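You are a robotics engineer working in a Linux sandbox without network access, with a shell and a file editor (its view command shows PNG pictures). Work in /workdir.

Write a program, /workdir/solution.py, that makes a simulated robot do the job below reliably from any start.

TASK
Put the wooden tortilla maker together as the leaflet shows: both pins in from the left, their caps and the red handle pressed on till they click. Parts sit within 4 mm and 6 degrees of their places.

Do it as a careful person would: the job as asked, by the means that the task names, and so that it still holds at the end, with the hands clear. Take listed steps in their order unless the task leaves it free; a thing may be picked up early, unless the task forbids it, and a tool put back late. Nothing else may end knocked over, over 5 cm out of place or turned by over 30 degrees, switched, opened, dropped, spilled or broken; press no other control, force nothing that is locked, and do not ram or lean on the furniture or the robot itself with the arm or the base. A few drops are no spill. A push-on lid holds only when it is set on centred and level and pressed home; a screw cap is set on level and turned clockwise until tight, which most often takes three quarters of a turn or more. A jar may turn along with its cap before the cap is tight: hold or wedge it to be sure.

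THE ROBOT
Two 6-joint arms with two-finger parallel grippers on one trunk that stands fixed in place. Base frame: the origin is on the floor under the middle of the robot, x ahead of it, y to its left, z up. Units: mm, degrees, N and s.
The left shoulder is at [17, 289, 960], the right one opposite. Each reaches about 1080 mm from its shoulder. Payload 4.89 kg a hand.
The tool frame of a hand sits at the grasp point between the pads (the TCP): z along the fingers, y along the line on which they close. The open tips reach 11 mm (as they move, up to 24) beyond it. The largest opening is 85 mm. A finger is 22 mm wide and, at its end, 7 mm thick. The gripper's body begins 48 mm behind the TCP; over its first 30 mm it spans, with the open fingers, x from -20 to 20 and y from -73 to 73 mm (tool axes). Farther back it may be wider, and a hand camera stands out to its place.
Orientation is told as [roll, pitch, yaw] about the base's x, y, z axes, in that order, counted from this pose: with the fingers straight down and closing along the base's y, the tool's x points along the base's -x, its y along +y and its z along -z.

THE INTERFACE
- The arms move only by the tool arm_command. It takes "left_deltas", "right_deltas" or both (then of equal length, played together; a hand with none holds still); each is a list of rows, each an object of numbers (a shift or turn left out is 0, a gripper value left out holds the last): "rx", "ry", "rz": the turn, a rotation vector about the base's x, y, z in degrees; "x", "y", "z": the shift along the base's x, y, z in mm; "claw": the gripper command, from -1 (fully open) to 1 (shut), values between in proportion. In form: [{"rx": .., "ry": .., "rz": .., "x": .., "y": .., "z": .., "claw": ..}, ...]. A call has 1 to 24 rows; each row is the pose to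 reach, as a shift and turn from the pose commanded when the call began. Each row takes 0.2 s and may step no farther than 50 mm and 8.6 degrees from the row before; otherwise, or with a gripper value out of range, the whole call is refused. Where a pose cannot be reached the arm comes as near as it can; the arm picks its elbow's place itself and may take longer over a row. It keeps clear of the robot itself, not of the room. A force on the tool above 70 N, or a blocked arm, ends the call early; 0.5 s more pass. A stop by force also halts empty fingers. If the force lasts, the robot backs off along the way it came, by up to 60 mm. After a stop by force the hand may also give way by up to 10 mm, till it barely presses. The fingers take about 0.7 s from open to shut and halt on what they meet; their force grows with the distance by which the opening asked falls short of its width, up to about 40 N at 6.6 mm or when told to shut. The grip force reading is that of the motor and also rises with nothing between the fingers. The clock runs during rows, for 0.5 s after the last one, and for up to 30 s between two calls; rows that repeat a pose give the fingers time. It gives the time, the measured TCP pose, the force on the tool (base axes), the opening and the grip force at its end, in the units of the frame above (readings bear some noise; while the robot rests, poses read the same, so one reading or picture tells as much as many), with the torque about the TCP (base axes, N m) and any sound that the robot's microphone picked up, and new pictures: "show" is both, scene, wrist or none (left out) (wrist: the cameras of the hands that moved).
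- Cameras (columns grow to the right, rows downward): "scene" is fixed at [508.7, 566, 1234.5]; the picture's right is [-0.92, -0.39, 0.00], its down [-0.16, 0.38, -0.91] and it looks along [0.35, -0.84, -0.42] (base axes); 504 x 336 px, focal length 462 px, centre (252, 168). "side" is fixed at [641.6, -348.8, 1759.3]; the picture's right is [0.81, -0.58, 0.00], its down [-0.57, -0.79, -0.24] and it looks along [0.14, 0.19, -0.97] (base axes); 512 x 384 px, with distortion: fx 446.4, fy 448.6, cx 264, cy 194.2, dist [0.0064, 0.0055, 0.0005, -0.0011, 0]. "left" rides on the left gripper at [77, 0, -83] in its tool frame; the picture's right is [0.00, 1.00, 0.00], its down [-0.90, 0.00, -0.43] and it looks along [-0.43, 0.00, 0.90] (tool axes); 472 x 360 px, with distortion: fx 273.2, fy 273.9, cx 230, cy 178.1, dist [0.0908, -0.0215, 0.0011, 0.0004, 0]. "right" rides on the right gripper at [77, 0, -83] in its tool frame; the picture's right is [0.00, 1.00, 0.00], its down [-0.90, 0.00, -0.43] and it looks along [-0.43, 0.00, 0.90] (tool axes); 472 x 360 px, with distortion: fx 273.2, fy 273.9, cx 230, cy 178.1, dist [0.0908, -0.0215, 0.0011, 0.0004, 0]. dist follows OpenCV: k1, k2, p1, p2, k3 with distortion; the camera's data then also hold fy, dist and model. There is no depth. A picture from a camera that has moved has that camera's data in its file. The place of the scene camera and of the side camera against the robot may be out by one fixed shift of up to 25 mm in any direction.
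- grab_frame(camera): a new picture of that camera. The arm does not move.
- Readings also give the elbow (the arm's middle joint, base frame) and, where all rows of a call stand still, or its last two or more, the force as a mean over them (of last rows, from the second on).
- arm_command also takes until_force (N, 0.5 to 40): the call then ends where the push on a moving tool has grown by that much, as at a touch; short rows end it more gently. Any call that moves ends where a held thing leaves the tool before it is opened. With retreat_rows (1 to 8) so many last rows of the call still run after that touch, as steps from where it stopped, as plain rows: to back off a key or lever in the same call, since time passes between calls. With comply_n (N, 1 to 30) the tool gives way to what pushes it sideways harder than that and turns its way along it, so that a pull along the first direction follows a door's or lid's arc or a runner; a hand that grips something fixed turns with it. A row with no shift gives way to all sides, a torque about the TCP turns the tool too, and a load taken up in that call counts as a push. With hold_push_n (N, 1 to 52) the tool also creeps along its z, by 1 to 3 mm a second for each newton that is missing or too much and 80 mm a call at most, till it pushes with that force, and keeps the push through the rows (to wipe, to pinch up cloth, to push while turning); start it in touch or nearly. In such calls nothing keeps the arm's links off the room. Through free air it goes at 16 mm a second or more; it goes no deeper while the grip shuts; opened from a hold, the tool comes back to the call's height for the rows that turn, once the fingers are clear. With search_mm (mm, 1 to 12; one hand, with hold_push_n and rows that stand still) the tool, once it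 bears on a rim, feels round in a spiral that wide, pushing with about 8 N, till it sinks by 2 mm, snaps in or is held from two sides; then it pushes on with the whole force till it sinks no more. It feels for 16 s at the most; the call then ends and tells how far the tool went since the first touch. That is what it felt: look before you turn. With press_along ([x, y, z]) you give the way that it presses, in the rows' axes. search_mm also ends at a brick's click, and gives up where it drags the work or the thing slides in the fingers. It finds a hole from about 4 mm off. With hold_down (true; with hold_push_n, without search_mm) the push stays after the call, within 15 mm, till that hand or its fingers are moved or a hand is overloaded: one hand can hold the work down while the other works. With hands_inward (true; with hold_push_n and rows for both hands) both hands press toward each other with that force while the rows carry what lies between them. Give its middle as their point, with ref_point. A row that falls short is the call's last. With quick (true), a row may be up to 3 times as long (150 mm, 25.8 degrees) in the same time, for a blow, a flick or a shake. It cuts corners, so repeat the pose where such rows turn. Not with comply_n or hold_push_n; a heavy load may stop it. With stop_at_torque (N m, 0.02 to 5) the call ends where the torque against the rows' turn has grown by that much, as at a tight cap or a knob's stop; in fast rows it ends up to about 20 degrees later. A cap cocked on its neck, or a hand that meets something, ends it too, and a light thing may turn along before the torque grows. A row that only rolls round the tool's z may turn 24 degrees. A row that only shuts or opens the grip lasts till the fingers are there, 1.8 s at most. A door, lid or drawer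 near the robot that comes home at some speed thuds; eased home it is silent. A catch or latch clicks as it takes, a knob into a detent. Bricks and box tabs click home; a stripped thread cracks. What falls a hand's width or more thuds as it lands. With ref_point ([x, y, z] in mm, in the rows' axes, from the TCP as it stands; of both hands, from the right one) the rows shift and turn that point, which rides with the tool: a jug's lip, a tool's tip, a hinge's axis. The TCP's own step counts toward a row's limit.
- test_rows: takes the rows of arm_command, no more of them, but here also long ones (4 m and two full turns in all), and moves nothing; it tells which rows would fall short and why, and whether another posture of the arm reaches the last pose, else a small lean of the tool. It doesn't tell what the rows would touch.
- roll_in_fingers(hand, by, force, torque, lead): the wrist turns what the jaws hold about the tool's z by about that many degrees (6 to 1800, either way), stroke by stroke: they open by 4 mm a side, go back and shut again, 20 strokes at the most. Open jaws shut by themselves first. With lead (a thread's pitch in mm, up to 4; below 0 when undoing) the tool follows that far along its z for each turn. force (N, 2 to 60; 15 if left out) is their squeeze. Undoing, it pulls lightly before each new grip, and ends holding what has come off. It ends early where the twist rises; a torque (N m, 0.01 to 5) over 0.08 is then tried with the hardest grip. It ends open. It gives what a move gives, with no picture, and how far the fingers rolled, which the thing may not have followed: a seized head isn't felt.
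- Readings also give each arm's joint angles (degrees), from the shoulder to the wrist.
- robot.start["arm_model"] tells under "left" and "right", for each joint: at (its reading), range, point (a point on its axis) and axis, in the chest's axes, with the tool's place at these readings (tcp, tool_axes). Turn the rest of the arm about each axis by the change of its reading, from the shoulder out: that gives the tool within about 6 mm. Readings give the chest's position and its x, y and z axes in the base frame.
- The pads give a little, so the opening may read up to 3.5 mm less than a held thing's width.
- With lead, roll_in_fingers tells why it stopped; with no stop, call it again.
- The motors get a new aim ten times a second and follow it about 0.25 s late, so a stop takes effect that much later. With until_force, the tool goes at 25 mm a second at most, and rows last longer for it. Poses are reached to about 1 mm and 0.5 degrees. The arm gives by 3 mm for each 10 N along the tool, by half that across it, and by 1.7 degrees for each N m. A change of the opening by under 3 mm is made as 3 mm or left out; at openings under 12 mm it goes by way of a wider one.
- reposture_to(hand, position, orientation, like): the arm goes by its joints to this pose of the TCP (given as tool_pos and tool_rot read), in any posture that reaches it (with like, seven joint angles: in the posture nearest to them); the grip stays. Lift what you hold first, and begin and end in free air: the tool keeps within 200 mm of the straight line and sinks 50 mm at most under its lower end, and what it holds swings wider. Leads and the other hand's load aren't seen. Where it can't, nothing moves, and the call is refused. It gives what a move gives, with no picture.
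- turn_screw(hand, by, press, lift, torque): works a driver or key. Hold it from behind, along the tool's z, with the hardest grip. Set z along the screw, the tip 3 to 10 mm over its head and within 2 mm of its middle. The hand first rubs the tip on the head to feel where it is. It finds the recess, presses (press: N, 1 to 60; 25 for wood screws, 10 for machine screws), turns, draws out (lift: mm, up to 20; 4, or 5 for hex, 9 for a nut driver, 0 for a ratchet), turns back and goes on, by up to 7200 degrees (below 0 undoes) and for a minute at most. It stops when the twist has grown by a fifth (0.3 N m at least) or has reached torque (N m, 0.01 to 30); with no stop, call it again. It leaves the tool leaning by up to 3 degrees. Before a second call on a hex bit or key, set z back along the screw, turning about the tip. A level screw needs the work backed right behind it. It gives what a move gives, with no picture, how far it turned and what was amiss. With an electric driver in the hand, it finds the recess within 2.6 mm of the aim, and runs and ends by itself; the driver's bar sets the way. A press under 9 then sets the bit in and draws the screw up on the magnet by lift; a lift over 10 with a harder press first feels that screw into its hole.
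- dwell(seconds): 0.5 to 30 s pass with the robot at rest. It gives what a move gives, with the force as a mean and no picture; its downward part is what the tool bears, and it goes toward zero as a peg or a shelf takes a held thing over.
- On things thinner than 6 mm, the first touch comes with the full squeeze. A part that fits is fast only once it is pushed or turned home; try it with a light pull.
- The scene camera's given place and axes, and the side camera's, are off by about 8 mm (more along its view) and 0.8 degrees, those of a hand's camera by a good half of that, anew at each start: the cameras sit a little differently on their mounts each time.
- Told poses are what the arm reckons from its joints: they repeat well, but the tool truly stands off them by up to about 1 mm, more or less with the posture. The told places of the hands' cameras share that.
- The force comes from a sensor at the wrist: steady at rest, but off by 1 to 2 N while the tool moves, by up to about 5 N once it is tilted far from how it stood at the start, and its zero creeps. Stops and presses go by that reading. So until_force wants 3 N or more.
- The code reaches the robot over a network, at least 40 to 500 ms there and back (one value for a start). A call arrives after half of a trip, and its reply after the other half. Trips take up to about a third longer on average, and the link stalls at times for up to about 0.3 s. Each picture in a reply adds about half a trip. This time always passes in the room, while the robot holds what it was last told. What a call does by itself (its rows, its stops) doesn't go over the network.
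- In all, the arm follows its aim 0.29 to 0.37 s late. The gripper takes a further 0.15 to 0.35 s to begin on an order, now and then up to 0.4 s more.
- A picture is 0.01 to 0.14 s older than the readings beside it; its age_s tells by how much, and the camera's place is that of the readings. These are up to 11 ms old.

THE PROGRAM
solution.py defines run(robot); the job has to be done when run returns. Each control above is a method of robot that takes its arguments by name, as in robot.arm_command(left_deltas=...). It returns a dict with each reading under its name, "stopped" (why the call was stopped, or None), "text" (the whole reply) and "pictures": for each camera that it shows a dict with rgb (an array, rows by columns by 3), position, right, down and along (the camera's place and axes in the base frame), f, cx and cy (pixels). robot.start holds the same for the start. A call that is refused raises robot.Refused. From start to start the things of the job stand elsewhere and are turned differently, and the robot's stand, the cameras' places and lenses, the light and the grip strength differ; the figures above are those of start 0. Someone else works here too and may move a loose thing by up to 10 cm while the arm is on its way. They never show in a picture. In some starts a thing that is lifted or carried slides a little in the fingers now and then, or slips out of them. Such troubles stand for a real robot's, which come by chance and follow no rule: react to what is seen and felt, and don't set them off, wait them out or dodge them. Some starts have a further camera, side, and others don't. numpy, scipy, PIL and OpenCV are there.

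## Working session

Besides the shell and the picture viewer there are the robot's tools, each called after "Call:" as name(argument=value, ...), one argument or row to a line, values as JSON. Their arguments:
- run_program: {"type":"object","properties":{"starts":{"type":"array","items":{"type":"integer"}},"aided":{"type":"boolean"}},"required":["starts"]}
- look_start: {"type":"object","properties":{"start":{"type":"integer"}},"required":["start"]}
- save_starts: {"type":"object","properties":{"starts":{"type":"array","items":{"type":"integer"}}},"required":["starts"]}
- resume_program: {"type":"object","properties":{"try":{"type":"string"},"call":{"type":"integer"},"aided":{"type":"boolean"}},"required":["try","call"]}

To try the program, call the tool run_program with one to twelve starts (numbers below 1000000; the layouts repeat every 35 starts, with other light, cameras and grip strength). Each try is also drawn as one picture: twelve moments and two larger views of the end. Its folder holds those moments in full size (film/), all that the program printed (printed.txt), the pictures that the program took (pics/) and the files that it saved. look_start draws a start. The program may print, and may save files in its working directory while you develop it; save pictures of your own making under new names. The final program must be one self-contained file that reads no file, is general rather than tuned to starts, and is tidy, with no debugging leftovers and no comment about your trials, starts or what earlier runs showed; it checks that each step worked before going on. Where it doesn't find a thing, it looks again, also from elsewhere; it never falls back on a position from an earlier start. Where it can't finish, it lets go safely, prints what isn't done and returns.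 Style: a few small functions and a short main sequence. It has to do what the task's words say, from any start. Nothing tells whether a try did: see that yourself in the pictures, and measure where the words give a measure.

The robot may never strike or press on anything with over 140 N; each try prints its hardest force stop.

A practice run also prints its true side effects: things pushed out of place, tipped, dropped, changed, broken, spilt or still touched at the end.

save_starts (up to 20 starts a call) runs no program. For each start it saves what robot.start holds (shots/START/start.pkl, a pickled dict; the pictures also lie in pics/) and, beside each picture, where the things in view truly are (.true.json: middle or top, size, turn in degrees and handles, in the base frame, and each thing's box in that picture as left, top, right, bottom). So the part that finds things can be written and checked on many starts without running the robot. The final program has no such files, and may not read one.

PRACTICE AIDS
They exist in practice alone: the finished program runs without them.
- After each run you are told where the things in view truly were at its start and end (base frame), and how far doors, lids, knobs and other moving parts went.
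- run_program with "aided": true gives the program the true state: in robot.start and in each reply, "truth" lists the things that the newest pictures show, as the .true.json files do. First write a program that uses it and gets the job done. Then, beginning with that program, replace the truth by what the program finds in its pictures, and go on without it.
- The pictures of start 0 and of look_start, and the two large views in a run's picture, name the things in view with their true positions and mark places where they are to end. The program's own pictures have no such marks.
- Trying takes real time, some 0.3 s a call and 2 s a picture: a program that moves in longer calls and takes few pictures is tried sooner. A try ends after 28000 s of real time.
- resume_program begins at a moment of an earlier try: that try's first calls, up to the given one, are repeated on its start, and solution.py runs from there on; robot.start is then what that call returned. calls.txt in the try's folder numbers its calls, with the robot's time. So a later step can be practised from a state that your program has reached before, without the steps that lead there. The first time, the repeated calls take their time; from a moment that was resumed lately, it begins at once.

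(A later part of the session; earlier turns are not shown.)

Call:
run_program(
  starts=[89,91,92,93,94,95,96,97,99,102,104,86],
  aided=true,
)

```text
start 89: the program ran to its end; ended at 1467 s after 498 calls; force stops 1, the hardest at 70 N; side effects: none; picture: runs/036_start89/film.png
truly, at the start (base frame, mm): bottom board middle [843.0, -296.0, 788.0], turned -88.0 degrees; top board middle [887.0, -73.0, 757.0], turned 95.0 degrees; pressure block middle [708.0, -14.0, 751.0], turned 81.0 degrees; wooden lever middle [882.0, -429.0, 752.0], turned -90.0 degrees; long pin middle [688.0, -262.0, 747.0], turned 97.0 degrees; short pin middle [892.0, -522.0, 747.0], turned 96.0 degrees; pin cap middle [706.0, -417.0, 749.0], turned 169.0 degrees; pin cap middle [815.0, -485.0, 749.0], turned 136.0 degrees; lever handle middle [812.0, -559.0, 754.0], turned 168.0 degrees; red tape gun middle [816.0, 164.0, 769.0], turned 10.0 degrees; brown carton right bottom flap middle [696.0, 355.0, 744.0], turned to -0.0 degrees (shut 90.0, open 0.0); brown carton right wall middle [782.0, 354.0, 744.0], turned to 2.0 degrees (shut 90.0, open 0.0); brown carton back bottom flap middle [692.0, 392.0, 751.0], turned to 0.0 degrees (shut 90.0, open 0.0); brown carton back wall middle [782.0, 392.0, 751.0], turned to 178.0 degrees (shut 90.0, open 0.0)
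truly, at the end (base frame, mm): bottom board middle [784.0, -226.0, 788.0], turned -92.0 degrees; top board middle [767.0, -225.0, 782.0], turned -92.0 degrees; pressure block middle [765.0, -225.0, 795.0], turned -92.0 degrees; wooden lever middle [779.0, -226.0, 819.0], turned -92.0 degrees; long pin middle [684.0, -221.0, 777.0], turned -2.0 degrees; short pin middle [881.0, -167.0, 816.0], turned -8.0 degrees; pin cap middle [681.0, -311.0, 777.0], turned -2.0 degrees; pin cap middle [815.0, -485.0, 749.0], turned 136.0 degrees; lever handle middle [812.0, -559.0, 754.0], turned 168.0 degrees; brown carton back bottom flap middle [692.0, 392.0, 751.0], turned to 0.0 degrees (shut 90.0, open 0.0); brown carton right bottom flap middle [696.0, 355.0, 744.0], turned to -0.0 degrees (shut 90.0, open 0.0); brown carton back wall middle [782.0, 392.0, 751.0], turned to 178.0 degrees (shut 90.0, open 0.0); brown carton right wall middle [782.0, 354.0, 744.0], turned to 2.0 degrees (shut 90.0, open 0.0); brown carton front bottom flap middle [692.0, 547.0, 742.0], turned to 0.0 degrees (shut 90.0, open 0.0); brown carton left bottom flap middle [696.0, 585.0, 748.0], turned to 0.0 degrees (shut 90.0, open 0.0); red tape gun middle [816.0, 164.0, 769.0], turned 10.0 degrees
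truly, parts that move: brown carton right bottom flap turns from 90 (shut) to 0 (open) degrees: -0 at the start, -0 to -0 on the way, -0 at the end; brown carton right wall turns from 90 (shut) to 0 (open) degrees: 2 at the start, 2 to 2 on the way, 2 at the end; brown carton back bottom flap turns from 90 (shut) to 0 (open) degrees: 0 at the start, 0 to 0 on the way, 0 at the end; brown carton back wall turns from 90 (shut) to 0 (open) degrees: 178 at the start, 178 to 178 on the way, 178 at the end; brown carton right top flap turns from 90 (shut) to 0 (open) degrees: -0 at the start, -0 to -0 on the way, -0 at the end; brown carton front bottom flap turns from 90 (shut) to 0 (open) degrees: 0 at the start, 0 to 0 on the way, 0 at the end; brown carton left bottom flap turns from 90 (shut) to 0 (open) degrees: 0 at the start, 0 to 0 on the way, 0 at the end; brown carton back top flap turns from 90 (shut) to 0 (open) degrees: 0 at the start, 0 to 0 on the way, 0 at the end
[216] the cap is no longer where it was 75
[299] the fingers missed the bottom board 101
[545] the bottom board did not slide all the way 195
[671] the short pin is no longer where it was 238
[852] the left hand met something 299
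[953] the left hand met something 331
[1052] the left hand met something 363
[1152] the left hand met something 395
[1252] the left hand met something 427
[1351] the left hand met something 459
[1451] the left hand met something 491
Stopped because the left hand met something. Not done: the short pin, the short pin's cap, the handle.

start 91: the program ran to its end; ended at 377 s after 116 calls; force stops 0; side effects: tortilla hinge pin is still touched; picture: runs/036_start91/film.png
truly, at the start (base frame, mm): bottom board middle [838.0, -208.0, 788.0], turned -92.0 degrees; top board middle [904.0, -27.0, 757.0], turned -90.0 degrees; pressure block middle [748.0, -45.0, 751.0], turned 125.0 degrees; wooden lever middle [814.0, -347.0, 752.0], turned -98.0 degrees; long pin middle [681.0, -178.0, 747.0], turned 93.0 degrees; short pin middle [918.0, -462.0, 747.0], turned 74.0 degrees; pin cap middle [649.0, -343.0, 749.0], turned 175.0 degrees; pin cap middle [779.0, -433.0, 749.0], turned -172.0 degrees; lever handle middle [733.0, -425.0, 754.0], turned 173.0 degrees
truly, at the end (base frame, mm): bottom board middle [838.0, -208.0, 788.0], turned -92.0 degrees; top board middle [820.0, -207.0, 782.0], turned -92.0 degrees; pressure block middle [748.0, -47.0, 751.0], turned 125.0 degrees; wooden lever middle [814.0, -347.0, 752.0], turned -98.0 degrees; long pin middle [516.0, 330.0, 1029.0], turned 15.0 degrees; short pin middle [918.0, -462.0, 747.0], turned 74.0 degrees; pin cap middle [649.0, -343.0, 749.0], turned 175.0 degrees; pin cap middle [779.0, -433.0, 749.0], turned -172.0 degrees; lever handle middle [733.0, -425.0, 754.0], turned 173.0 degrees; brown carton right wall middle [782.0, 405.0, 744.0], turned to 2.0 degrees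 (shut 90.0, open 0.0); brown carton back wall middle [782.0, 443.0, 751.0], turned to 178.0 degrees (shut 90.0, open 0.0); red tape gun middle [816.0, 214.0, 769.0], turned 10.0 degrees
truly, parts that move: brown carton right bottom flap turns from 90 (shut) to 0 (open) degrees: -0 at the start, -0 to -0 on the way, -0 at the end; brown carton back bottom flap turns from 90 (shut) to 0 (open) degrees: 0 at the start, 0 to 0 on the way, 0 at the end; brown carton right wall turns from 90 (shut) to 0 (open) degrees: 2 at the start, 2 to 2 on the way, 2 at the end; brown carton back wall turns from 90 (shut) to 0 (open) degrees: 178 at the start, 178 to 178 on the way, 178 at the end; brown carton right top flap turns from 90 (shut) to 0 (open) degrees: -0 at the start, -0 to -0 on the way, -0 at the end
[120] the long pin is no longer where it was 39
[220] the long pin met something 77
[238] there is no room to lay the long pin down 83
[261] there is no room to lay the long pin down 89
[286] there is no room to lay the long pin down 95
[310] there is no room to lay the long pin down 101
[332] there is no room to lay the long pin down 107
[357] there is no room to lay the long pin down 113
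Stopped because there is no room to lay the long pin down. Not done: the long pin, the long pin's cap, the block, bringing the fork within reach, the lever, the short pin, the short pin's cap, the handle.
While standing clear, there is no room to lay the long pin down.

start 92: the program ran to its end; ended at 699 s after 290 calls; force stops 0; side effects: none; picture: runs/036_start92/film.png
truly, at the start (base frame, mm): bottom board middle [819.0, -231.0, 788.0], turned -98.0 degrees; top board middle [922.0, 4.0, 757.0], turned -94.0 degrees; pressure block middle [695.0, 28.0, 751.0], turned -97.0 degrees; wooden lever middle [869.0, -375.0, 752.0], turned -92.0 degrees; long pin middle [652.0, -163.0, 747.0], turned 81.0 degrees; short pin middle [886.0, -497.0, 747.0], turned 115.0 degrees; pin cap middle [637.0, -357.0, 749.0], turned 161.0 degrees; pin cap middle [727.0, -461.0, 749.0], turned 152.0 degrees; lever handle middle [685.0, -413.0, 754.0], turned -178.0 degrees; red tape gun middle [816.0, 214.0, 769.0], turned 10.0 degrees
truly, at the end (base frame, mm): bottom board middle [803.0, -199.0, 788.0], turned -91.0 degrees; top board middle [785.0, -200.0, 782.0], turned -91.0 degrees; pressure block middle [783.0, -200.0, 795.0], turned 90.0 degrees; wooden lever middle [798.0, -200.0, 819.0], turned -91.0 degrees; long pin middle [703.0, -198.0, 777.0], turned -1.0 degrees; short pin middle [898.0, -200.0, 819.0], turned -1.0 degrees; pin cap middle [702.0, -288.0, 777.0], turned 0.0 degrees; pin cap middle [897.0, -242.0, 819.0], turned 179.0 degrees; lever handle middle [681.0, -198.0, 819.0], turned -90.0 degrees; brown carton back bottom flap middle [692.0, 443.0, 751.0], turned to 0.0 degrees (shut 90.0, open 0.0); brown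 carton back wall middle [782.0, 443.0, 751.0], turned to 178.0 degrees (shut 90.0, open 0.0); red tape gun middle [816.0, 214.0, 769.0], turned 10.0 degrees
truly, parts that move: brown carton right bottom flap turns from 90 (shut) to 0 (open) degrees: -0 at the start, -0 to -0 on the way, -0 at the end; brown carton back bottom flap turns from 90 (shut) to 0 (open) degrees: 0 at the start, 0 to 0 on the way, 0 at the end; brown carton right wall turns from 90 (shut) to 0 (open) degrees: 2 at the start, 2 to 2 on the way, 2 at the end; brown carton back wall turns from 90 (shut) to 0 (open) degrees: 178 at the start, 178 to 178 on the way, 178 at the end; brown carton right top flap turns from 90 (shut) to 0 (open) degrees: -0 at the start, -0 to -0 on the way, -0 at the end; brown carton back top flap turns from 90 (shut) to 0 (open) degrees: 0 at the start, 0 to 0 on the way, 0 at the end
The tortilla maker is put together.

start 93: the program ran to its end; ended at 749 s after 289 calls; force stops 0; side effects: none; picture: runs/036_start93/film.png
truly, at the start (base frame, mm): bottom board middle [866.0, -255.0, 788.0], turned -89.0 degrees; top board middle [864.0, -48.0, 757.0], turned -14.0 degrees; pressure block middle [709.0, -109.0, 751.0], turned 95.0 degrees; wooden lever middle [885.0, -412.0, 752.0], turned -87.0 degrees; long pin middle [647.0, -146.0, 747.0], turned 92.0 degrees; short pin middle [959.0, -508.0, 747.0], turned 123.0 degrees; pin cap middle [707.0, -453.0, 749.0], turned 132.0 degrees; pin cap middle [870.0, -458.0, 749.0], turned 161.0 degrees; lever handle middle [797.0, -571.0, 754.0], turned 175.0 degrees; red tape gun middle [816.0, 164.0, 769.0], turned 10.0 degrees; brown carton right bottom flap middle [696.0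, 355.0, 744.0], turned to -0.0 degrees (shut 90.0, open 0.0); brown carton right wall middle [782.0, 355.0, 744.0], turned to 2.0 degrees (shut 90.0, open 0.0); brown carton back bottom flap middle [692.0, 393.0, 751.0], turned to 0.0 degrees (shut 90.0, open 0.0)
truly, at the end (base frame, mm): bottom board middle [807.0, -208.0, 788.0], turned -91.0 degrees; top board middle [789.0, -208.0, 782.0], turned -91.0 degrees; pressure block middle [787.0, -209.0, 795.0], turned 89.0 degrees; wooden lever middle [802.0, -208.0, 819.0], turned -91.0 degrees; long pin middle [707.0, -206.0, 777.0], turned -1.0 degrees; short pin middle [901.0, -208.0, 819.0], turned -1.0 degrees; pin cap middle [706.0, -296.0, 777.0], turned 178.0 degrees; pin cap middle [901.0, -250.0, 819.0], turned 179.0 degrees; lever handle middle [685.0, -207.0, 819.0], turned -86.0 degrees; brown carton back wall middle [782.0, 393.0, 751.0], turned to 178.0 degrees (shut 90.0, open 0.0); red tape gun middle [816.0, 164.0, 769.0], turned 10.0 degrees
truly, parts that move: brown carton right bottom flap turns from 90 (shut) to 0 (open) degrees: -0 at the start, -0 to -0 on the way, -0 at the end; brown carton right wall turns from 90 (shut) to 0 (open) degrees: 2 at the start, 2 to 2 on the way, 2 at the end; brown carton back bottom flap turns from 90 (shut) to 0 (open) degrees: 0 at the start, 0 to 0 on the way, 0 at the end; brown carton back wall turns from 90 (shut) to 0 (open) degrees: 178 at the start, 178 to 178 on the way, 178 at the end; brown carton right top flap turns from 90 (shut) to 0 (open) degrees: -0 at the start, -0 to -0 on the way, -0 at the end; brown carton front bottom flap turns from 90 (shut) to 0 (open) degrees: 0 at the start, 0 to 0 on the way, 0 at the end; brown carton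 left bottom flap turns from 90 (shut) to 0 (open) degrees: 0 at the start, 0 to 0 on the way, 0 at the end; brown carton back top flap turns from 90 (shut) to 0 (open) degrees: 0 at the start, 0 to 0 on the way, 0 at the end
The tortilla maker is put together.

start 94: the program ran to its end; ended at 760 s after 307 calls; force stops 0; side effects: none; picture: runs/036_start94/film.png
truly, at the start (base frame, mm): bottom board middle [832.0, -221.0, 788.0], turned -85.0 degrees; top board middle [950.0, 4.0, 757.0], turned 178.0 degrees; pressure block middle [771.0, 43.0, 751.0], turned 138.0 degrees; wooden lever middle [889.0, -345.0, 752.0], turned -86.0 degrees; long pin middle [642.0, -145.0, 747.0], turned 93.0 degrees; short pin middle [959.0, -453.0, 747.0], turned 58.0 degrees; pin cap middle [668.0, -371.0, 749.0], turned 178.0 degrees; pin cap middle [784.0, -483.0, 749.0], turned -164.0 degrees; lever handle middle [727.0, -467.0, 754.0], turned 147.0 degrees; red tape gun middle [816.0, 214.0, 769.0], turned 10.0 degrees; brown carton right bottom flap middle [696.0, 405.0, 744.0], turned to -0.0 degrees (shut 90.0, open 0.0); brown carton right wall middle [782.0, 404.0, 744.0], turned to 2.0 degrees (shut 90.0, open 0.0); brown carton back bottom flap middle [692.0, 442.0, 751.0], turned to 0.0 degrees (shut 90.0, open 0.0)
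truly, at the end (base frame, mm): bottom board middle [837.0, -224.0, 788.0], turned -87.0 degrees; top board middle [819.0, -225.0, 782.0], turned -87.0 degrees; pressure block middle [817.0, -225.0, 795.0], turned 93.0 degrees; wooden lever middle [832.0, -225.0, 819.0], turned -87.0 degrees; long pin middle [737.0, -228.0, 777.0], turned -177.0 degrees; short pin middle [931.0, -218.0, 819.0], turned 2.0 degrees; pin cap middle [741.0, -318.0, 777.0], turned -177.0 degrees; pin cap middle [933.0, -260.0, 819.0], turned -177.0 degrees; lever handle middle [715.0, -230.0, 819.0], turned -83.0 degrees; red tape gun middle [816.0, 214.0, 769.0], turned 10.0 degrees
truly, parts that move: brown carton right bottom flap turns from 90 (shut) to 0 (open) degrees: -0 at the start, -0 to -0 on the way, -0 at the end; brown carton right wall turns from 90 (shut) to 0 (open) degrees: 2 at the start, 2 to 2 on the way, 2 at the end; brown carton back bottom flap turns from 90 (shut) to 0 (open) degrees: 0 at the start, 0 to 0 on the way, 0 at the end; brown carton back wall turns from 90 (shut) to 0 (open) degrees: 178 at the start, 178 to 178 on the way, 178 at the end; brown carton right top flap turns from 90 (shut) to 0 (open) degrees: -0 at the start, -0 to -0 on the way, -0 at the end; brown carton back top flap turns from 90 (shut) to 0 (open) degrees: 0 at the start, 0 to 0 on the way, 0 at the end; brown carton front bottom flap turns from 90 (shut) to 0 (open) degrees: 0 at the start, 0 to 0 on the way, 0 at the end
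[124] the long pin is no longer where it was 39
The tortilla maker is put together.

start 95: the program ran to its end; ended at 710 s after 303 calls; force stops 0; side effects: none; picture: runs/036_start95/film.png
truly, at the start (base frame, mm): bottom board middle [908.0, -240.0, 788.0], turned -97.0 degrees; top board middle [960.0, -7.0, 757.0], turned -73.0 degrees; pressure block middle [770.0, -18.0, 751.0], turned 78.0 degrees; wooden lever middle [896.0, -366.0, 752.0], turned -88.0 degrees; long pin middle [701.0, -136.0, 747.0], turned 95.0 degrees; short pin middle [979.0, -444.0, 747.0], turned 66.0 degrees; pin cap middle [710.0, -318.0, 749.0], turned 179.0 degrees; pin cap middle [886.0, -419.0, 749.0], turned 166.0 degrees; lever handle middle [783.0, -444.0, 754.0], turned 162.0 degrees
truly, at the end (base frame, mm): bottom board middle [834.0, -141.0, 788.0], turned -92.0 degrees; top board middle [816.0, -140.0, 782.0], turned -92.0 degrees; pressure block middle [814.0, -141.0, 795.0], turned -92.0 degrees; wooden lever middle [829.0, -141.0, 819.0], turned -92.0 degrees; long pin middle [734.0, -135.0, 777.0], turned 178.0 degrees; short pin middle [928.0, -143.0, 819.0], turned -3.0 degrees; pin cap middle [730.0, -225.0, 777.0], turned -2.0 degrees; pin cap middle [927.0, -185.0, 819.0], turned 178.0 degrees; lever handle middle [712.0, -136.0, 819.0], turned -91.0 degrees; brown carton right bottom flap middle [746.0, 405.0, 744.0], turned to -0.0 degrees (shut 90.0, open 0.0); brown carton back bottom flap middle [742.0, 442.0, 751.0], turned to 0.0 degrees (shut 90.0, open 0.0); brown carton right wall middle [832.0, 404.0, 744.0], turned to 2.0 degrees (shut 90.0, open 0.0); brown carton back wall middle [832.0, 442.0, 751.0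], turned to 178.0 degrees (shut 90.0, open 0.0)
truly, parts that move: brown carton right bottom flap turns from 90 (shut) to 0 (open) degrees: -0 at the start, -0 to -0 on the way, -0 at the end; brown carton back bottom flap turns from 90 (shut) to 0 (open) degrees: 0 at the start, 0 to 0 on the way, 0 at the end; brown carton right wall turns from 90 (shut) to 0 (open) degrees: 2 at the start, 2 to 2 on the way, 2 at the end; brown carton back wall turns from 90 (shut) to 0 (open) degrees: 178 at the start, 178 to 178 on the way, 178 at the end; brown carton right top flap turns from 90 (shut) to 0 (open) degrees: -0 at the start, -0 to -0 on the way, -0 at the end; brown carton back top flap turns from 90 (shut) to 0 (open) degrees: 0 at the start, 0 to 0 on the way, 0 at the end
The tortilla maker is put together.

start 96: the program ran to its end; ended at 2214 s after 685 calls; force stops 0; side effects: none; picture: runs/036_start96/film.png
truly, at the start (base frame, mm): bottom board middle [939.0, -235.0, 788.0], turned 90.0 degrees; top board middle [919.0, 1.0, 757.0], turned 177.0 degrees; pressure block middle [756.0, 33.0, 751.0], turned 42.0 degrees; wooden lever middle [961.0, -363.0, 752.0], turned -93.0 degrees; long pin middle [712.0, -172.0, 747.0], turned 91.0 degrees; short pin middle [942.0, -486.0, 747.0], turned 102.0 degrees; pin cap middle [821.0, -437.0, 749.0], turned -177.0 degrees; pin cap middle [872.0, -494.0, 749.0], turned 179.0 degrees; lever handle middle [700.0, -438.0, 754.0], turned -155.0 degrees; red tape gun middle [866.0, 214.0, 769.0], turned 10.0 degrees
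truly, at the end (base frame, mm): bottom board middle [860.0, -135.0, 788.0], turned -95.0 degrees; top board middle [843.0, -133.0, 782.0], turned -95.0 degrees; pressure block middle [841.0, -133.0, 795.0], turned -95.0 degrees; wooden lever middle [856.0, -128.0, 819.0], turned 176.0 degrees; long pin middle [761.0, -125.0, 777.0], turned 175.0 degrees; short pin middle [959.0, -86.0, 817.0], turned -13.0 degrees; pin cap middle [753.0, -215.0, 777.0], turned -4.0 degrees; pin cap middle [872.0, -494.0, 749.0], turned 179.0 degrees; lever handle middle [700.0, -438.0, 754.0], turned -155.0 degrees; brown carton right bottom flap middle [746.0, 405.0, 744.0], turned to -0.0 degrees (shut 90.0, open 0.0); brown carton back bottom flap middle [742.0, 443.0, 751.0], turned to 0.0 degrees (shut 90.0, open 0.0); brown carton right wall middle [832.0, 405.0, 744.0], turned to 2.0 degrees (shut 90.0, open 0.0); brown carton back wall middle [832.0, 443.0, 751.0], turned to 178.0 degrees (shut 90.0, open 0.0)
truly, parts that move: brown carton right bottom flap turns from 90 (shut) to 0 (open) degrees: -0 at the start, -0 to -0 on the way, -0 at the end; brown carton back bottom flap turns from 90 (shut) to 0 (open) degrees: 0 at the start, 0 to 0 on the way, 0 at the end; brown carton right wall turns from 90 (shut) to 0 (open) degrees: 2 at the start, 2 to 2 on the way, 2 at the end; brown carton back wall turns from 90 (shut) to 0 (open) degrees: 178 at the start, 178 to 178 on the way, 178 at the end; brown carton right top flap turns from 90 (shut) to 0 (open) degrees: -0 at the start, -0 to -0 on the way, -0 at the end; brown carton back top flap turns from 90 (shut) to 0 (open) degrees: 0 at the start, 0 to 0 on the way, 0 at the end
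[201] the bottom board did not slide all the way 69
[897] the short pin does not go into its place 317
[1139] the short pin does not go into its place 385
[1214] the short pin has slipped in the fingers 410
[1358] the short pin has slipped out of the fingers 457
[1554] not all parts are to be seen 518
[1768] not all parts are to be seen 573
[1981] not all parts are to be seen 628
[2179] not all parts are to be seen 683
Stopped because not all parts are to be seen. Not done: the short pin, the short pin's cap, the handle.

start 97: the program ran to its end; ended at 705 s after 231 calls; force stops 0; side effects: none; picture: runs/036_start97/film.png
truly, at the start (base frame, mm): bottom board middle [893.0, -222.0, 788.0], turned -86.0 degrees; top board middle [872.0, 10.0, 757.0], turned 4.0 degrees; pressure block middle [715.0, -12.0, 751.0], turned 54.0 degrees; wooden lever middle [882.0, -367.0, 752.0], turned -95.0 degrees; long pin middle [715.0, -184.0, 747.0], turned 92.0 degrees; short pin middle [963.0, -472.0, 747.0], turned 76.0 degrees; pin cap middle [818.0, -413.0, 749.0], turned 161.0 degrees; pin cap middle [758.0, -420.0, 749.0], turned 133.0 degrees; lever handle middle [706.0, -407.0, 754.0], turned 169.0 degrees
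truly, at the end (base frame, mm): bottom board middle [949.0, -228.0, 788.0], turned -80.0 degrees; top board middle [931.0, -231.0, 782.0], turned -80.0 degrees; pressure block middle [715.0, -12.0, 751.0], turned 54.0 degrees; wooden lever middle [882.0, -367.0, 752.0], turned -95.0 degrees; long pin middle [825.0, -99.0, 773.0], turned -33.0 degrees; short pin middle [963.0, -472.0, 747.0], turned 76.0 degrees; pin cap middle [818.0, -413.0, 749.0], turned 161.0 degrees; pin cap middle [758.0, -420.0, 749.0], turned 133.0 degrees; lever handle middle [706.0, -407.0, 754.0], turned 169.0 degrees; brown carton right bottom flap middle [746.0, 405.0, 744.0], turned to -0.0 degrees (shut 90.0, open 0.0); brown carton back bottom flap middle [742.0, 443.0, 751.0], turned to 0.0 degrees (shut 90.0, open 0.0); brown carton right wall middle [832.0, 405.0, 744.0], turned to 2.0 degrees (shut 90.0, open 0.0); brown carton back wall middle [832.0, 443.0, 751.0], turned to 178.0 degrees (shut 90.0, open 0.0)
truly, parts that move: brown carton right bottom flap turns from 90 (shut) to 0 (open) degrees: -0 at the start, -0 to -0 on the way, -0 at the end; brown carton back bottom flap turns from 90 (shut) to 0 (open) degrees: 0 at the start, 0 to 0 on the way, 0 at the end; brown carton right wall turns from 90 (shut) to 0 (open) degrees: 2 at the start, 2 to 2 on the way, 2 at the end; brown carton back wall turns from 90 (shut) to 0 (open) degrees: 178 at the start, 178 to 178 on the way, 178 at the end; brown carton right top flap turns from 90 (shut) to 0 (open) degrees: -0 at the start, -0 to -0 on the way, -0 at the end
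[94] the bottom board is no longer where it was 29
[234] the long pin has slipped out of the fingers 78
[305] the long pin is no longer where it was 103
[369] the long pin is no longer where it was 124
[436] the long pin is no longer where it was 145
[499] the long pin is no longer where it was 166
[564] the long pin is no longer where it was 187
[632] the long pin is no longer where it was 208
[698] the long pin is no longer where it was 229
Stopped because the long pin is no longer where it was. Not done: the long pin, the long pin's cap, the block, bringing the fork within reach, the lever, the short pin, the short pin's cap, the handle.

start 99: the program ran to its end; ended at 711 s after 290 calls; force stops 0; side effects: none; picture: runs/036_start99/film.png
truly, at the start (base frame, mm): bottom board middle [868.0, -220.0, 788.0], turned -96.0 degrees; top board middle [923.0, 0.0, 757.0], turned -89.0 degrees; pressure block middle [727.0, 8.0, 751.0], turned 12.0 degrees; wooden lever middle [903.0, -362.0, 752.0], turned -98.0 degrees; long pin middle [698.0, -165.0, 747.0], turned 100.0 degrees; short pin middle [1035.0, -460.0, 747.0], turned 69.0 degrees; pin cap middle [764.0, -416.0, 749.0], turned 159.0 degrees; pin cap middle [968.0, -460.0, 749.0], turned -162.0 degrees; lever handle middle [697.0, -444.0, 754.0], turned -162.0 degrees
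truly, at the end (base frame, mm): bottom board middle [833.0, -140.0, 788.0], turned -91.0 degrees; top board middle [815.0, -140.0, 782.0], turned -91.0 degrees; pressure block middle [813.0, -140.0, 795.0], turned -91.0 degrees; wooden lever middle [828.0, -141.0, 819.0], turned -91.0 degrees; long pin middle [733.0, -137.0, 777.0], turned -1.0 degrees; short pin middle [928.0, -141.0, 819.0], turned -1.0 degrees; pin cap middle [731.0, -227.0, 777.0], turned -1.0 degrees; pin cap middle [927.0, -183.0, 819.0], turned -3.0 degrees; lever handle middle [711.0, -138.0, 819.0], turned -90.0 degrees; brown carton back bottom flap middle [742.0, 443.0, 751.0], turned to 0.0 degrees (shut 90.0, open 0.0); brown carton right wall middle [832.0, 405.0, 744.0], turned to 2.0 degrees (shut 90.0, open 0.0); brown carton back wall middle [832.0, 443.0, 751.0], turned to 178.0 degrees (shut 90.0, open 0.0)
truly, parts that move: brown carton right bottom flap turns from 90 (shut) to 0 (open) degrees: -0 at the start, -0 to -0 on the way, -0 at the end; brown carton back bottom flap turns from 90 (shut) to 0 (open) degrees: 0 at the start, 0 to 0 on the way, 0 at the end; brown carton right wall turns from 90 (shut) to 0 (open) degrees: 2 at the start, 2 to 2 on the way, 2 at the end; brown carton back wall turns from 90 (shut) to 0 (open) degrees: 178 at the start, 178 to 178 on the way, 178 at the end; brown carton right top flap turns from 90 (shut) to 0 (open) degrees: -0 at the start, -0 to -0 on the way, -0 at the end; brown carton back top flap turns from 90 (shut) to 0 (open) degrees: 0 at the start, 0 to 0 on the way, 0 at the end
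The tortilla maker is put together.

start 102: the program ran to its end; ended at 773 s after 317 calls; force stops 0; side effects: none; picture: runs/036_start102/film.png
truly, at the start (base frame, mm): bottom board middle [911.0, -266.0, 788.0], turned 71.0 degrees; top board middle [973.0, -39.0, 757.0], turned 77.0 degrees; pressure block middle [783.0, -26.0, 751.0], turned 180.0 degrees; wooden lever middle [968.0, -419.0, 752.0], turned -89.0 degrees; long pin middle [715.0, -161.0, 747.0], turned 87.0 degrees; short pin middle [1037.0, -521.0, 747.0], turned 115.0 degrees; pin cap middle [689.0, -294.0, 749.0], turned 134.0 degrees; pin cap middle [962.0, -514.0, 749.0], turned -170.0 degrees; lever handle middle [744.0, -457.0, 754.0], turned -150.0 degrees
truly, at the end (base frame, mm): bottom board middle [830.0, -145.0, 788.0], turned -91.0 degrees; top board middle [812.0, -145.0, 782.0], turned -91.0 degrees; pressure block middle [810.0, -146.0, 795.0], turned 89.0 degrees; wooden lever middle [825.0, -144.0, 819.0], turned -92.0 degrees; long pin middle [730.0, -142.0, 777.0], turned -1.0 degrees; short pin middle [924.0, -146.0, 819.0], turned -2.0 degrees; pin cap middle [728.0, -232.0, 777.0], turned 179.0 degrees; pin cap middle [923.0, -188.0, 819.0], turned 179.0 degrees; lever handle middle [708.0, -140.0, 819.0], turned -72.0 degrees; brown carton back bottom flap middle [742.0, 392.0, 751.0], turned to 0.0 degrees (shut 90.0, open 0.0); brown carton right bottom flap middle [746.0, 355.0, 744.0], turned to -0.0 degrees (shut 90.0, open 0.0); brown carton back wall middle [832.0, 392.0, 751.0], turned to 178.0 degrees (shut 90.0, open 0.0); brown carton right wall middle [832.0, 354.0, 744.0], turned to 2.0 degrees (shut 90.0, open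 0.0)
truly, parts that move: brown carton back bottom flap turns from 90 (shut) to 0 (open) degrees: 0 at the start, 0 to 0 on the way, 0 at the end; brown carton right bottom flap turns from 90 (shut) to 0 (open) degrees: -0 at the start, -0 to -0 on the way, -0 at the end; brown carton back wall turns from 90 (shut) to 0 (open) degrees: 178 at the start, 178 to 178 on the way, 178 at the end; brown carton right wall turns from 90 (shut) to 0 (open) degrees: 2 at the start, 2 to 2 on the way, 2 at the end; brown carton front bottom flap turns from 90 (shut) to 0 (open) degrees: 0 at the start, 0 to 0 on the way, 0 at the end; brown carton right top flap turns from 90 (shut) to 0 (open) degrees: -0 at the start, -0 to -0 on the way, -0 at the end; brown carton left bottom flap turns from 90 (shut) to 0 (open) degrees: 0 at the start, 0 to 0 on the way, 0 at the end; brown carton back top flap turns from 90 (shut) to 0 (open) degrees: 0 at the start, 0 to 0 on the way, 0 at the end
The tortilla maker is put together.

start 104: the program ran to its end; ended at 831 s after 321 calls; force stops 0; side effects: none; picture: runs/036_start104/film.png
truly, at the start (base frame, mm): bottom board middle [900.0, -218.0, 788.0], turned 109.0 degrees; top board middle [935.0, 17.0, 757.0], turned -97.0 degrees; pressure block middle [686.0, -14.0, 751.0], turned 4.0 degrees; wooden lever middle [851.0, -362.0, 752.0], turned -92.0 degrees; long pin middle [697.0, -141.0, 747.0], turned 110.0 degrees; short pin middle [923.0, -492.0, 747.0], turned 89.0 degrees; pin cap middle [663.0, -352.0, 749.0], turned -178.0 degrees; pin cap middle [806.0, -419.0, 749.0], turned 170.0 degrees; lever handle middle [688.0, -448.0, 754.0], turned 166.0 degrees
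truly, at the end (base frame, mm): bottom board middle [842.0, -144.0, 788.0], turned -90.0 degrees; top board middle [823.0, -144.0, 782.0], turned -90.0 degrees; pressure block middle [821.0, -144.0, 795.0], turned -90.0 degrees; wooden lever middle [836.0, -144.0, 819.0], turned -90.0 degrees; long pin middle [741.0, -144.0, 777.0], turned 0.0 degrees; short pin middle [936.0, -142.0, 819.0], turned 0.0 degrees; pin cap middle [936.0, -184.0, 819.0], turned -178.0 degrees; pin cap middle [742.0, -234.0, 777.0], turned 1.0 degrees; lever handle middle [719.0, -145.0, 819.0], turned -87.0 degrees; brown carton right bottom flap middle [696.0, 405.0, 744.0], turned to -0.0 degrees (shut 90.0, open 0.0); brown carton back bottom flap middle [692.0, 443.0, 751.0], turned to 0.0 degrees (shut 90.0, open 0.0); brown carton right wall middle [782.0, 405.0, 744.0], turned to 2.0 degrees (shut 90.0, open 0.0); brown carton back wall middle [782.0, 443.0, 751.0], turned to 178.0 degrees (shut 90.0, open 0.0); red tape gun middle [816.0, 214.0, 769.0], turned 10.0 degrees
truly, parts that move: brown carton right bottom flap turns from 90 (shut) to 0 (open) degrees: -0 at the start, -0 to -0 on the way, -0 at the end; brown carton back bottom flap turns from 90 (shut) to 0 (open) degrees: 0 at the start, 0 to 0 on the way, 0 at the end; brown carton right wall turns from 90 (shut) to 0 (open) degrees: 2 at the start, 2 to 2 on the way, 2 at the end; brown carton back wall turns from 90 (shut) to 0 (open) degrees: 178 at the start, 178 to 178 on the way, 178 at the end; brown carton right top flap turns from 90 (shut) to 0 (open) degrees: -0 at the start, -0 to -0 on the way, -0 at the end; brown carton back top flap turns from 90 (shut) to 0 (open) degrees: 0 at the start, 0 to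 0 on the way, 0 at the end
The tortilla maker is put together.

start 86: the program ran to its end; ended at 737 s after 303 calls; force stops 0; side effects: none; picture: runs/036_start86/film.png
truly, at the start (base frame, mm): bottom board middle [914.0, -249.0, 788.0], turned -80.0 degrees; top board middle [984.0, -45.0, 757.0], turned -96.0 degrees; pressure block middle [794.0, -83.0, 751.0], turned 79.0 degrees; wooden lever middle [898.0, -387.0, 752.0], turned -95.0 degrees; long pin middle [706.0, -209.0, 747.0], turned 99.0 degrees; short pin middle [1026.0, -472.0, 747.0], turned 108.0 degrees; pin cap middle [811.0, -494.0, 749.0], turned 132.0 degrees; pin cap middle [881.0, -506.0, 749.0], turned -165.0 degrees; lever handle middle [727.0, -519.0, 754.0], turned 172.0 degrees
truly, at the end (base frame, mm): bottom board middle [830.0, -143.0, 788.0], turned -92.0 degrees; top board middle [812.0, -143.0, 782.0], turned -92.0 degrees; pressure block middle [810.0, -143.0, 795.0], turned -92.0 degrees; wooden lever middle [825.0, -143.0, 819.0], turned -92.0 degrees; long pin middle [730.0, -139.0, 777.0], turned 178.0 degrees; short pin middle [925.0, -145.0, 819.0], turned -2.0 degrees; pin cap middle [728.0, -229.0, 777.0], turned 178.0 degrees; pin cap middle [924.0, -187.0, 819.0], turned 179.0 degrees; lever handle middle [708.0, -140.0, 819.0], turned -91.0 degrees; brown carton back bottom flap middle [742.0, 393.0, 751.0], turned to 0.0 degrees (shut 90.0, open 0.0); brown carton right bottom flap middle [746.0, 355.0, 744.0], turned to -0.0 degrees (shut 90.0, open 0.0); brown carton back wall middle [832.0, 393.0, 751.0], turned to 178.0 degrees (shut 90.0, open 0.0); brown carton right wall middle [832.0, 355.0, 744.0], turned to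 2.0 degrees (shut 90.0, open 0.0)
truly, parts that move: brown carton back bottom flap turns from 90 (shut) to 0 (open) degrees: 0 at the start, 0 to 0 on the way, 0 at the end; brown carton right bottom flap turns from 90 (shut) to 0 (open) degrees: -0 at the start, -0 to -0 on the way, -0 at the end; brown carton back wall turns from 90 (shut) to 0 (open) degrees: 178 at the start, 178 to 178 on the way, 178 at the end; brown carton right wall turns from 90 (shut) to 0 (open) degrees: 2 at the start, 2 to 2 on the way, 2 at the end; brown carton front bottom flap turns from 90 (shut) to 0 (open) degrees: 0 at the start, 0 to 0 on the way, 0 at the end; brown carton right top flap turns from 90 (shut) to 0 (open) degrees: -0 at the start, -0 to -0 on the way, -0 at the end; brown carton left bottom flap turns from 90 (shut) to 0 (open) degrees: 0 at the start, 0 to 0 on the way, 0 at the end; brown carton back top flap turns from 90 (shut) to 0 (open) degrees: 0 at the start, 0 to 0 on the way, 0 at the end
The tortilla maker is put together.
```

```bash
cd /workdir; wc -l src/*; ls runs | tail -15; cat src/90_main.py
```

```text
  163 src/10_geom.py
   74 src/20_parts.py
  129 src/30_arm.py
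  207 src/40_vision.py
  125 src/45_fit.py
  274 src/50_find.py
  248 src/60_plan.py
  132 src/70_job.py
  508 src/80_steps.py
   55 src/90_main.py
   39 src/95_debug.py
 1954 total
034_start88
034_start90
035_start84
036_start102
036_start104
036_start86
036_start89
036_start91
036_start92
036_start93
036_start94
036_start95
036_start96
036_start97
036_start99


def attempt(job, step, *parts):
    """Does a step; after trouble it finds out how things stand and tries again."""
    for job.tries in range(8):
        try:
            if job.tries:
                recover(job)
            return step(job, *parts)
        except (Trouble, job.robot.Refused) as trouble:
            log("TROUBLE", trouble, STATE["calls"])  #DBG
            checkpoint(job, f"t{STATE['calls']}")  #DBG
            reason = trouble
    raise Trouble(reason)


def stand_clear(job):
    """Lays down what the hands hold and takes them away from the work."""
    for action in (hands_off, free_hands, lambda job: job.rest(job.left), lambda job: job.rest(job.right)):
        try:
            action(job)
        except (Trouble, job.robot.Refused) as trouble:
            print(f"While standing clear, {trouble}.")


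def leaflet(scene):
    _, top, lever, handle, block, _, _, long_pin, short_pin = scene.parts
    return [
        ("finding the parts", Job.survey),
        ("the top board", lay_in, top),
        ("the long pin", insert_pin, long_pin),
        ("the long pin's cap", cap_pin, long_pin),
        ("the block", set_block, block, top),
        ("bringing the fork within reach", bring_within_reach, short_pin),
        ("the lever", lay_in, lever),
        ("the short pin", insert_pin, short_pin),
        ("the short pin's cap", cap_pin, short_pin),
        ("the handle", fit_handle, handle, lever),
    ]


def run(robot):
    job = Job(robot)
    job = STATE["job"] = STATE["restore"](robot) if "restore" in STATE else job  #DBG
    steps = leaflet(job.scene)
    steps = steps[STATE.get("first", 0):STATE.get("last", 99)]  #DBG
    try:
        while steps:
            checkpoint(job, str([s[0] for s in leaflet(job.scene)].index(steps[0][0])))  #DBG
            attempt(job, *steps[0][1:])
            steps.pop(0)
        print("The tortilla maker is put together.")
    except Trouble as trouble:
        print(f"Stopped because {trouble}. Not done: {', '.join(step[0] for step in steps)}.")
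    stand_clear(job)
```

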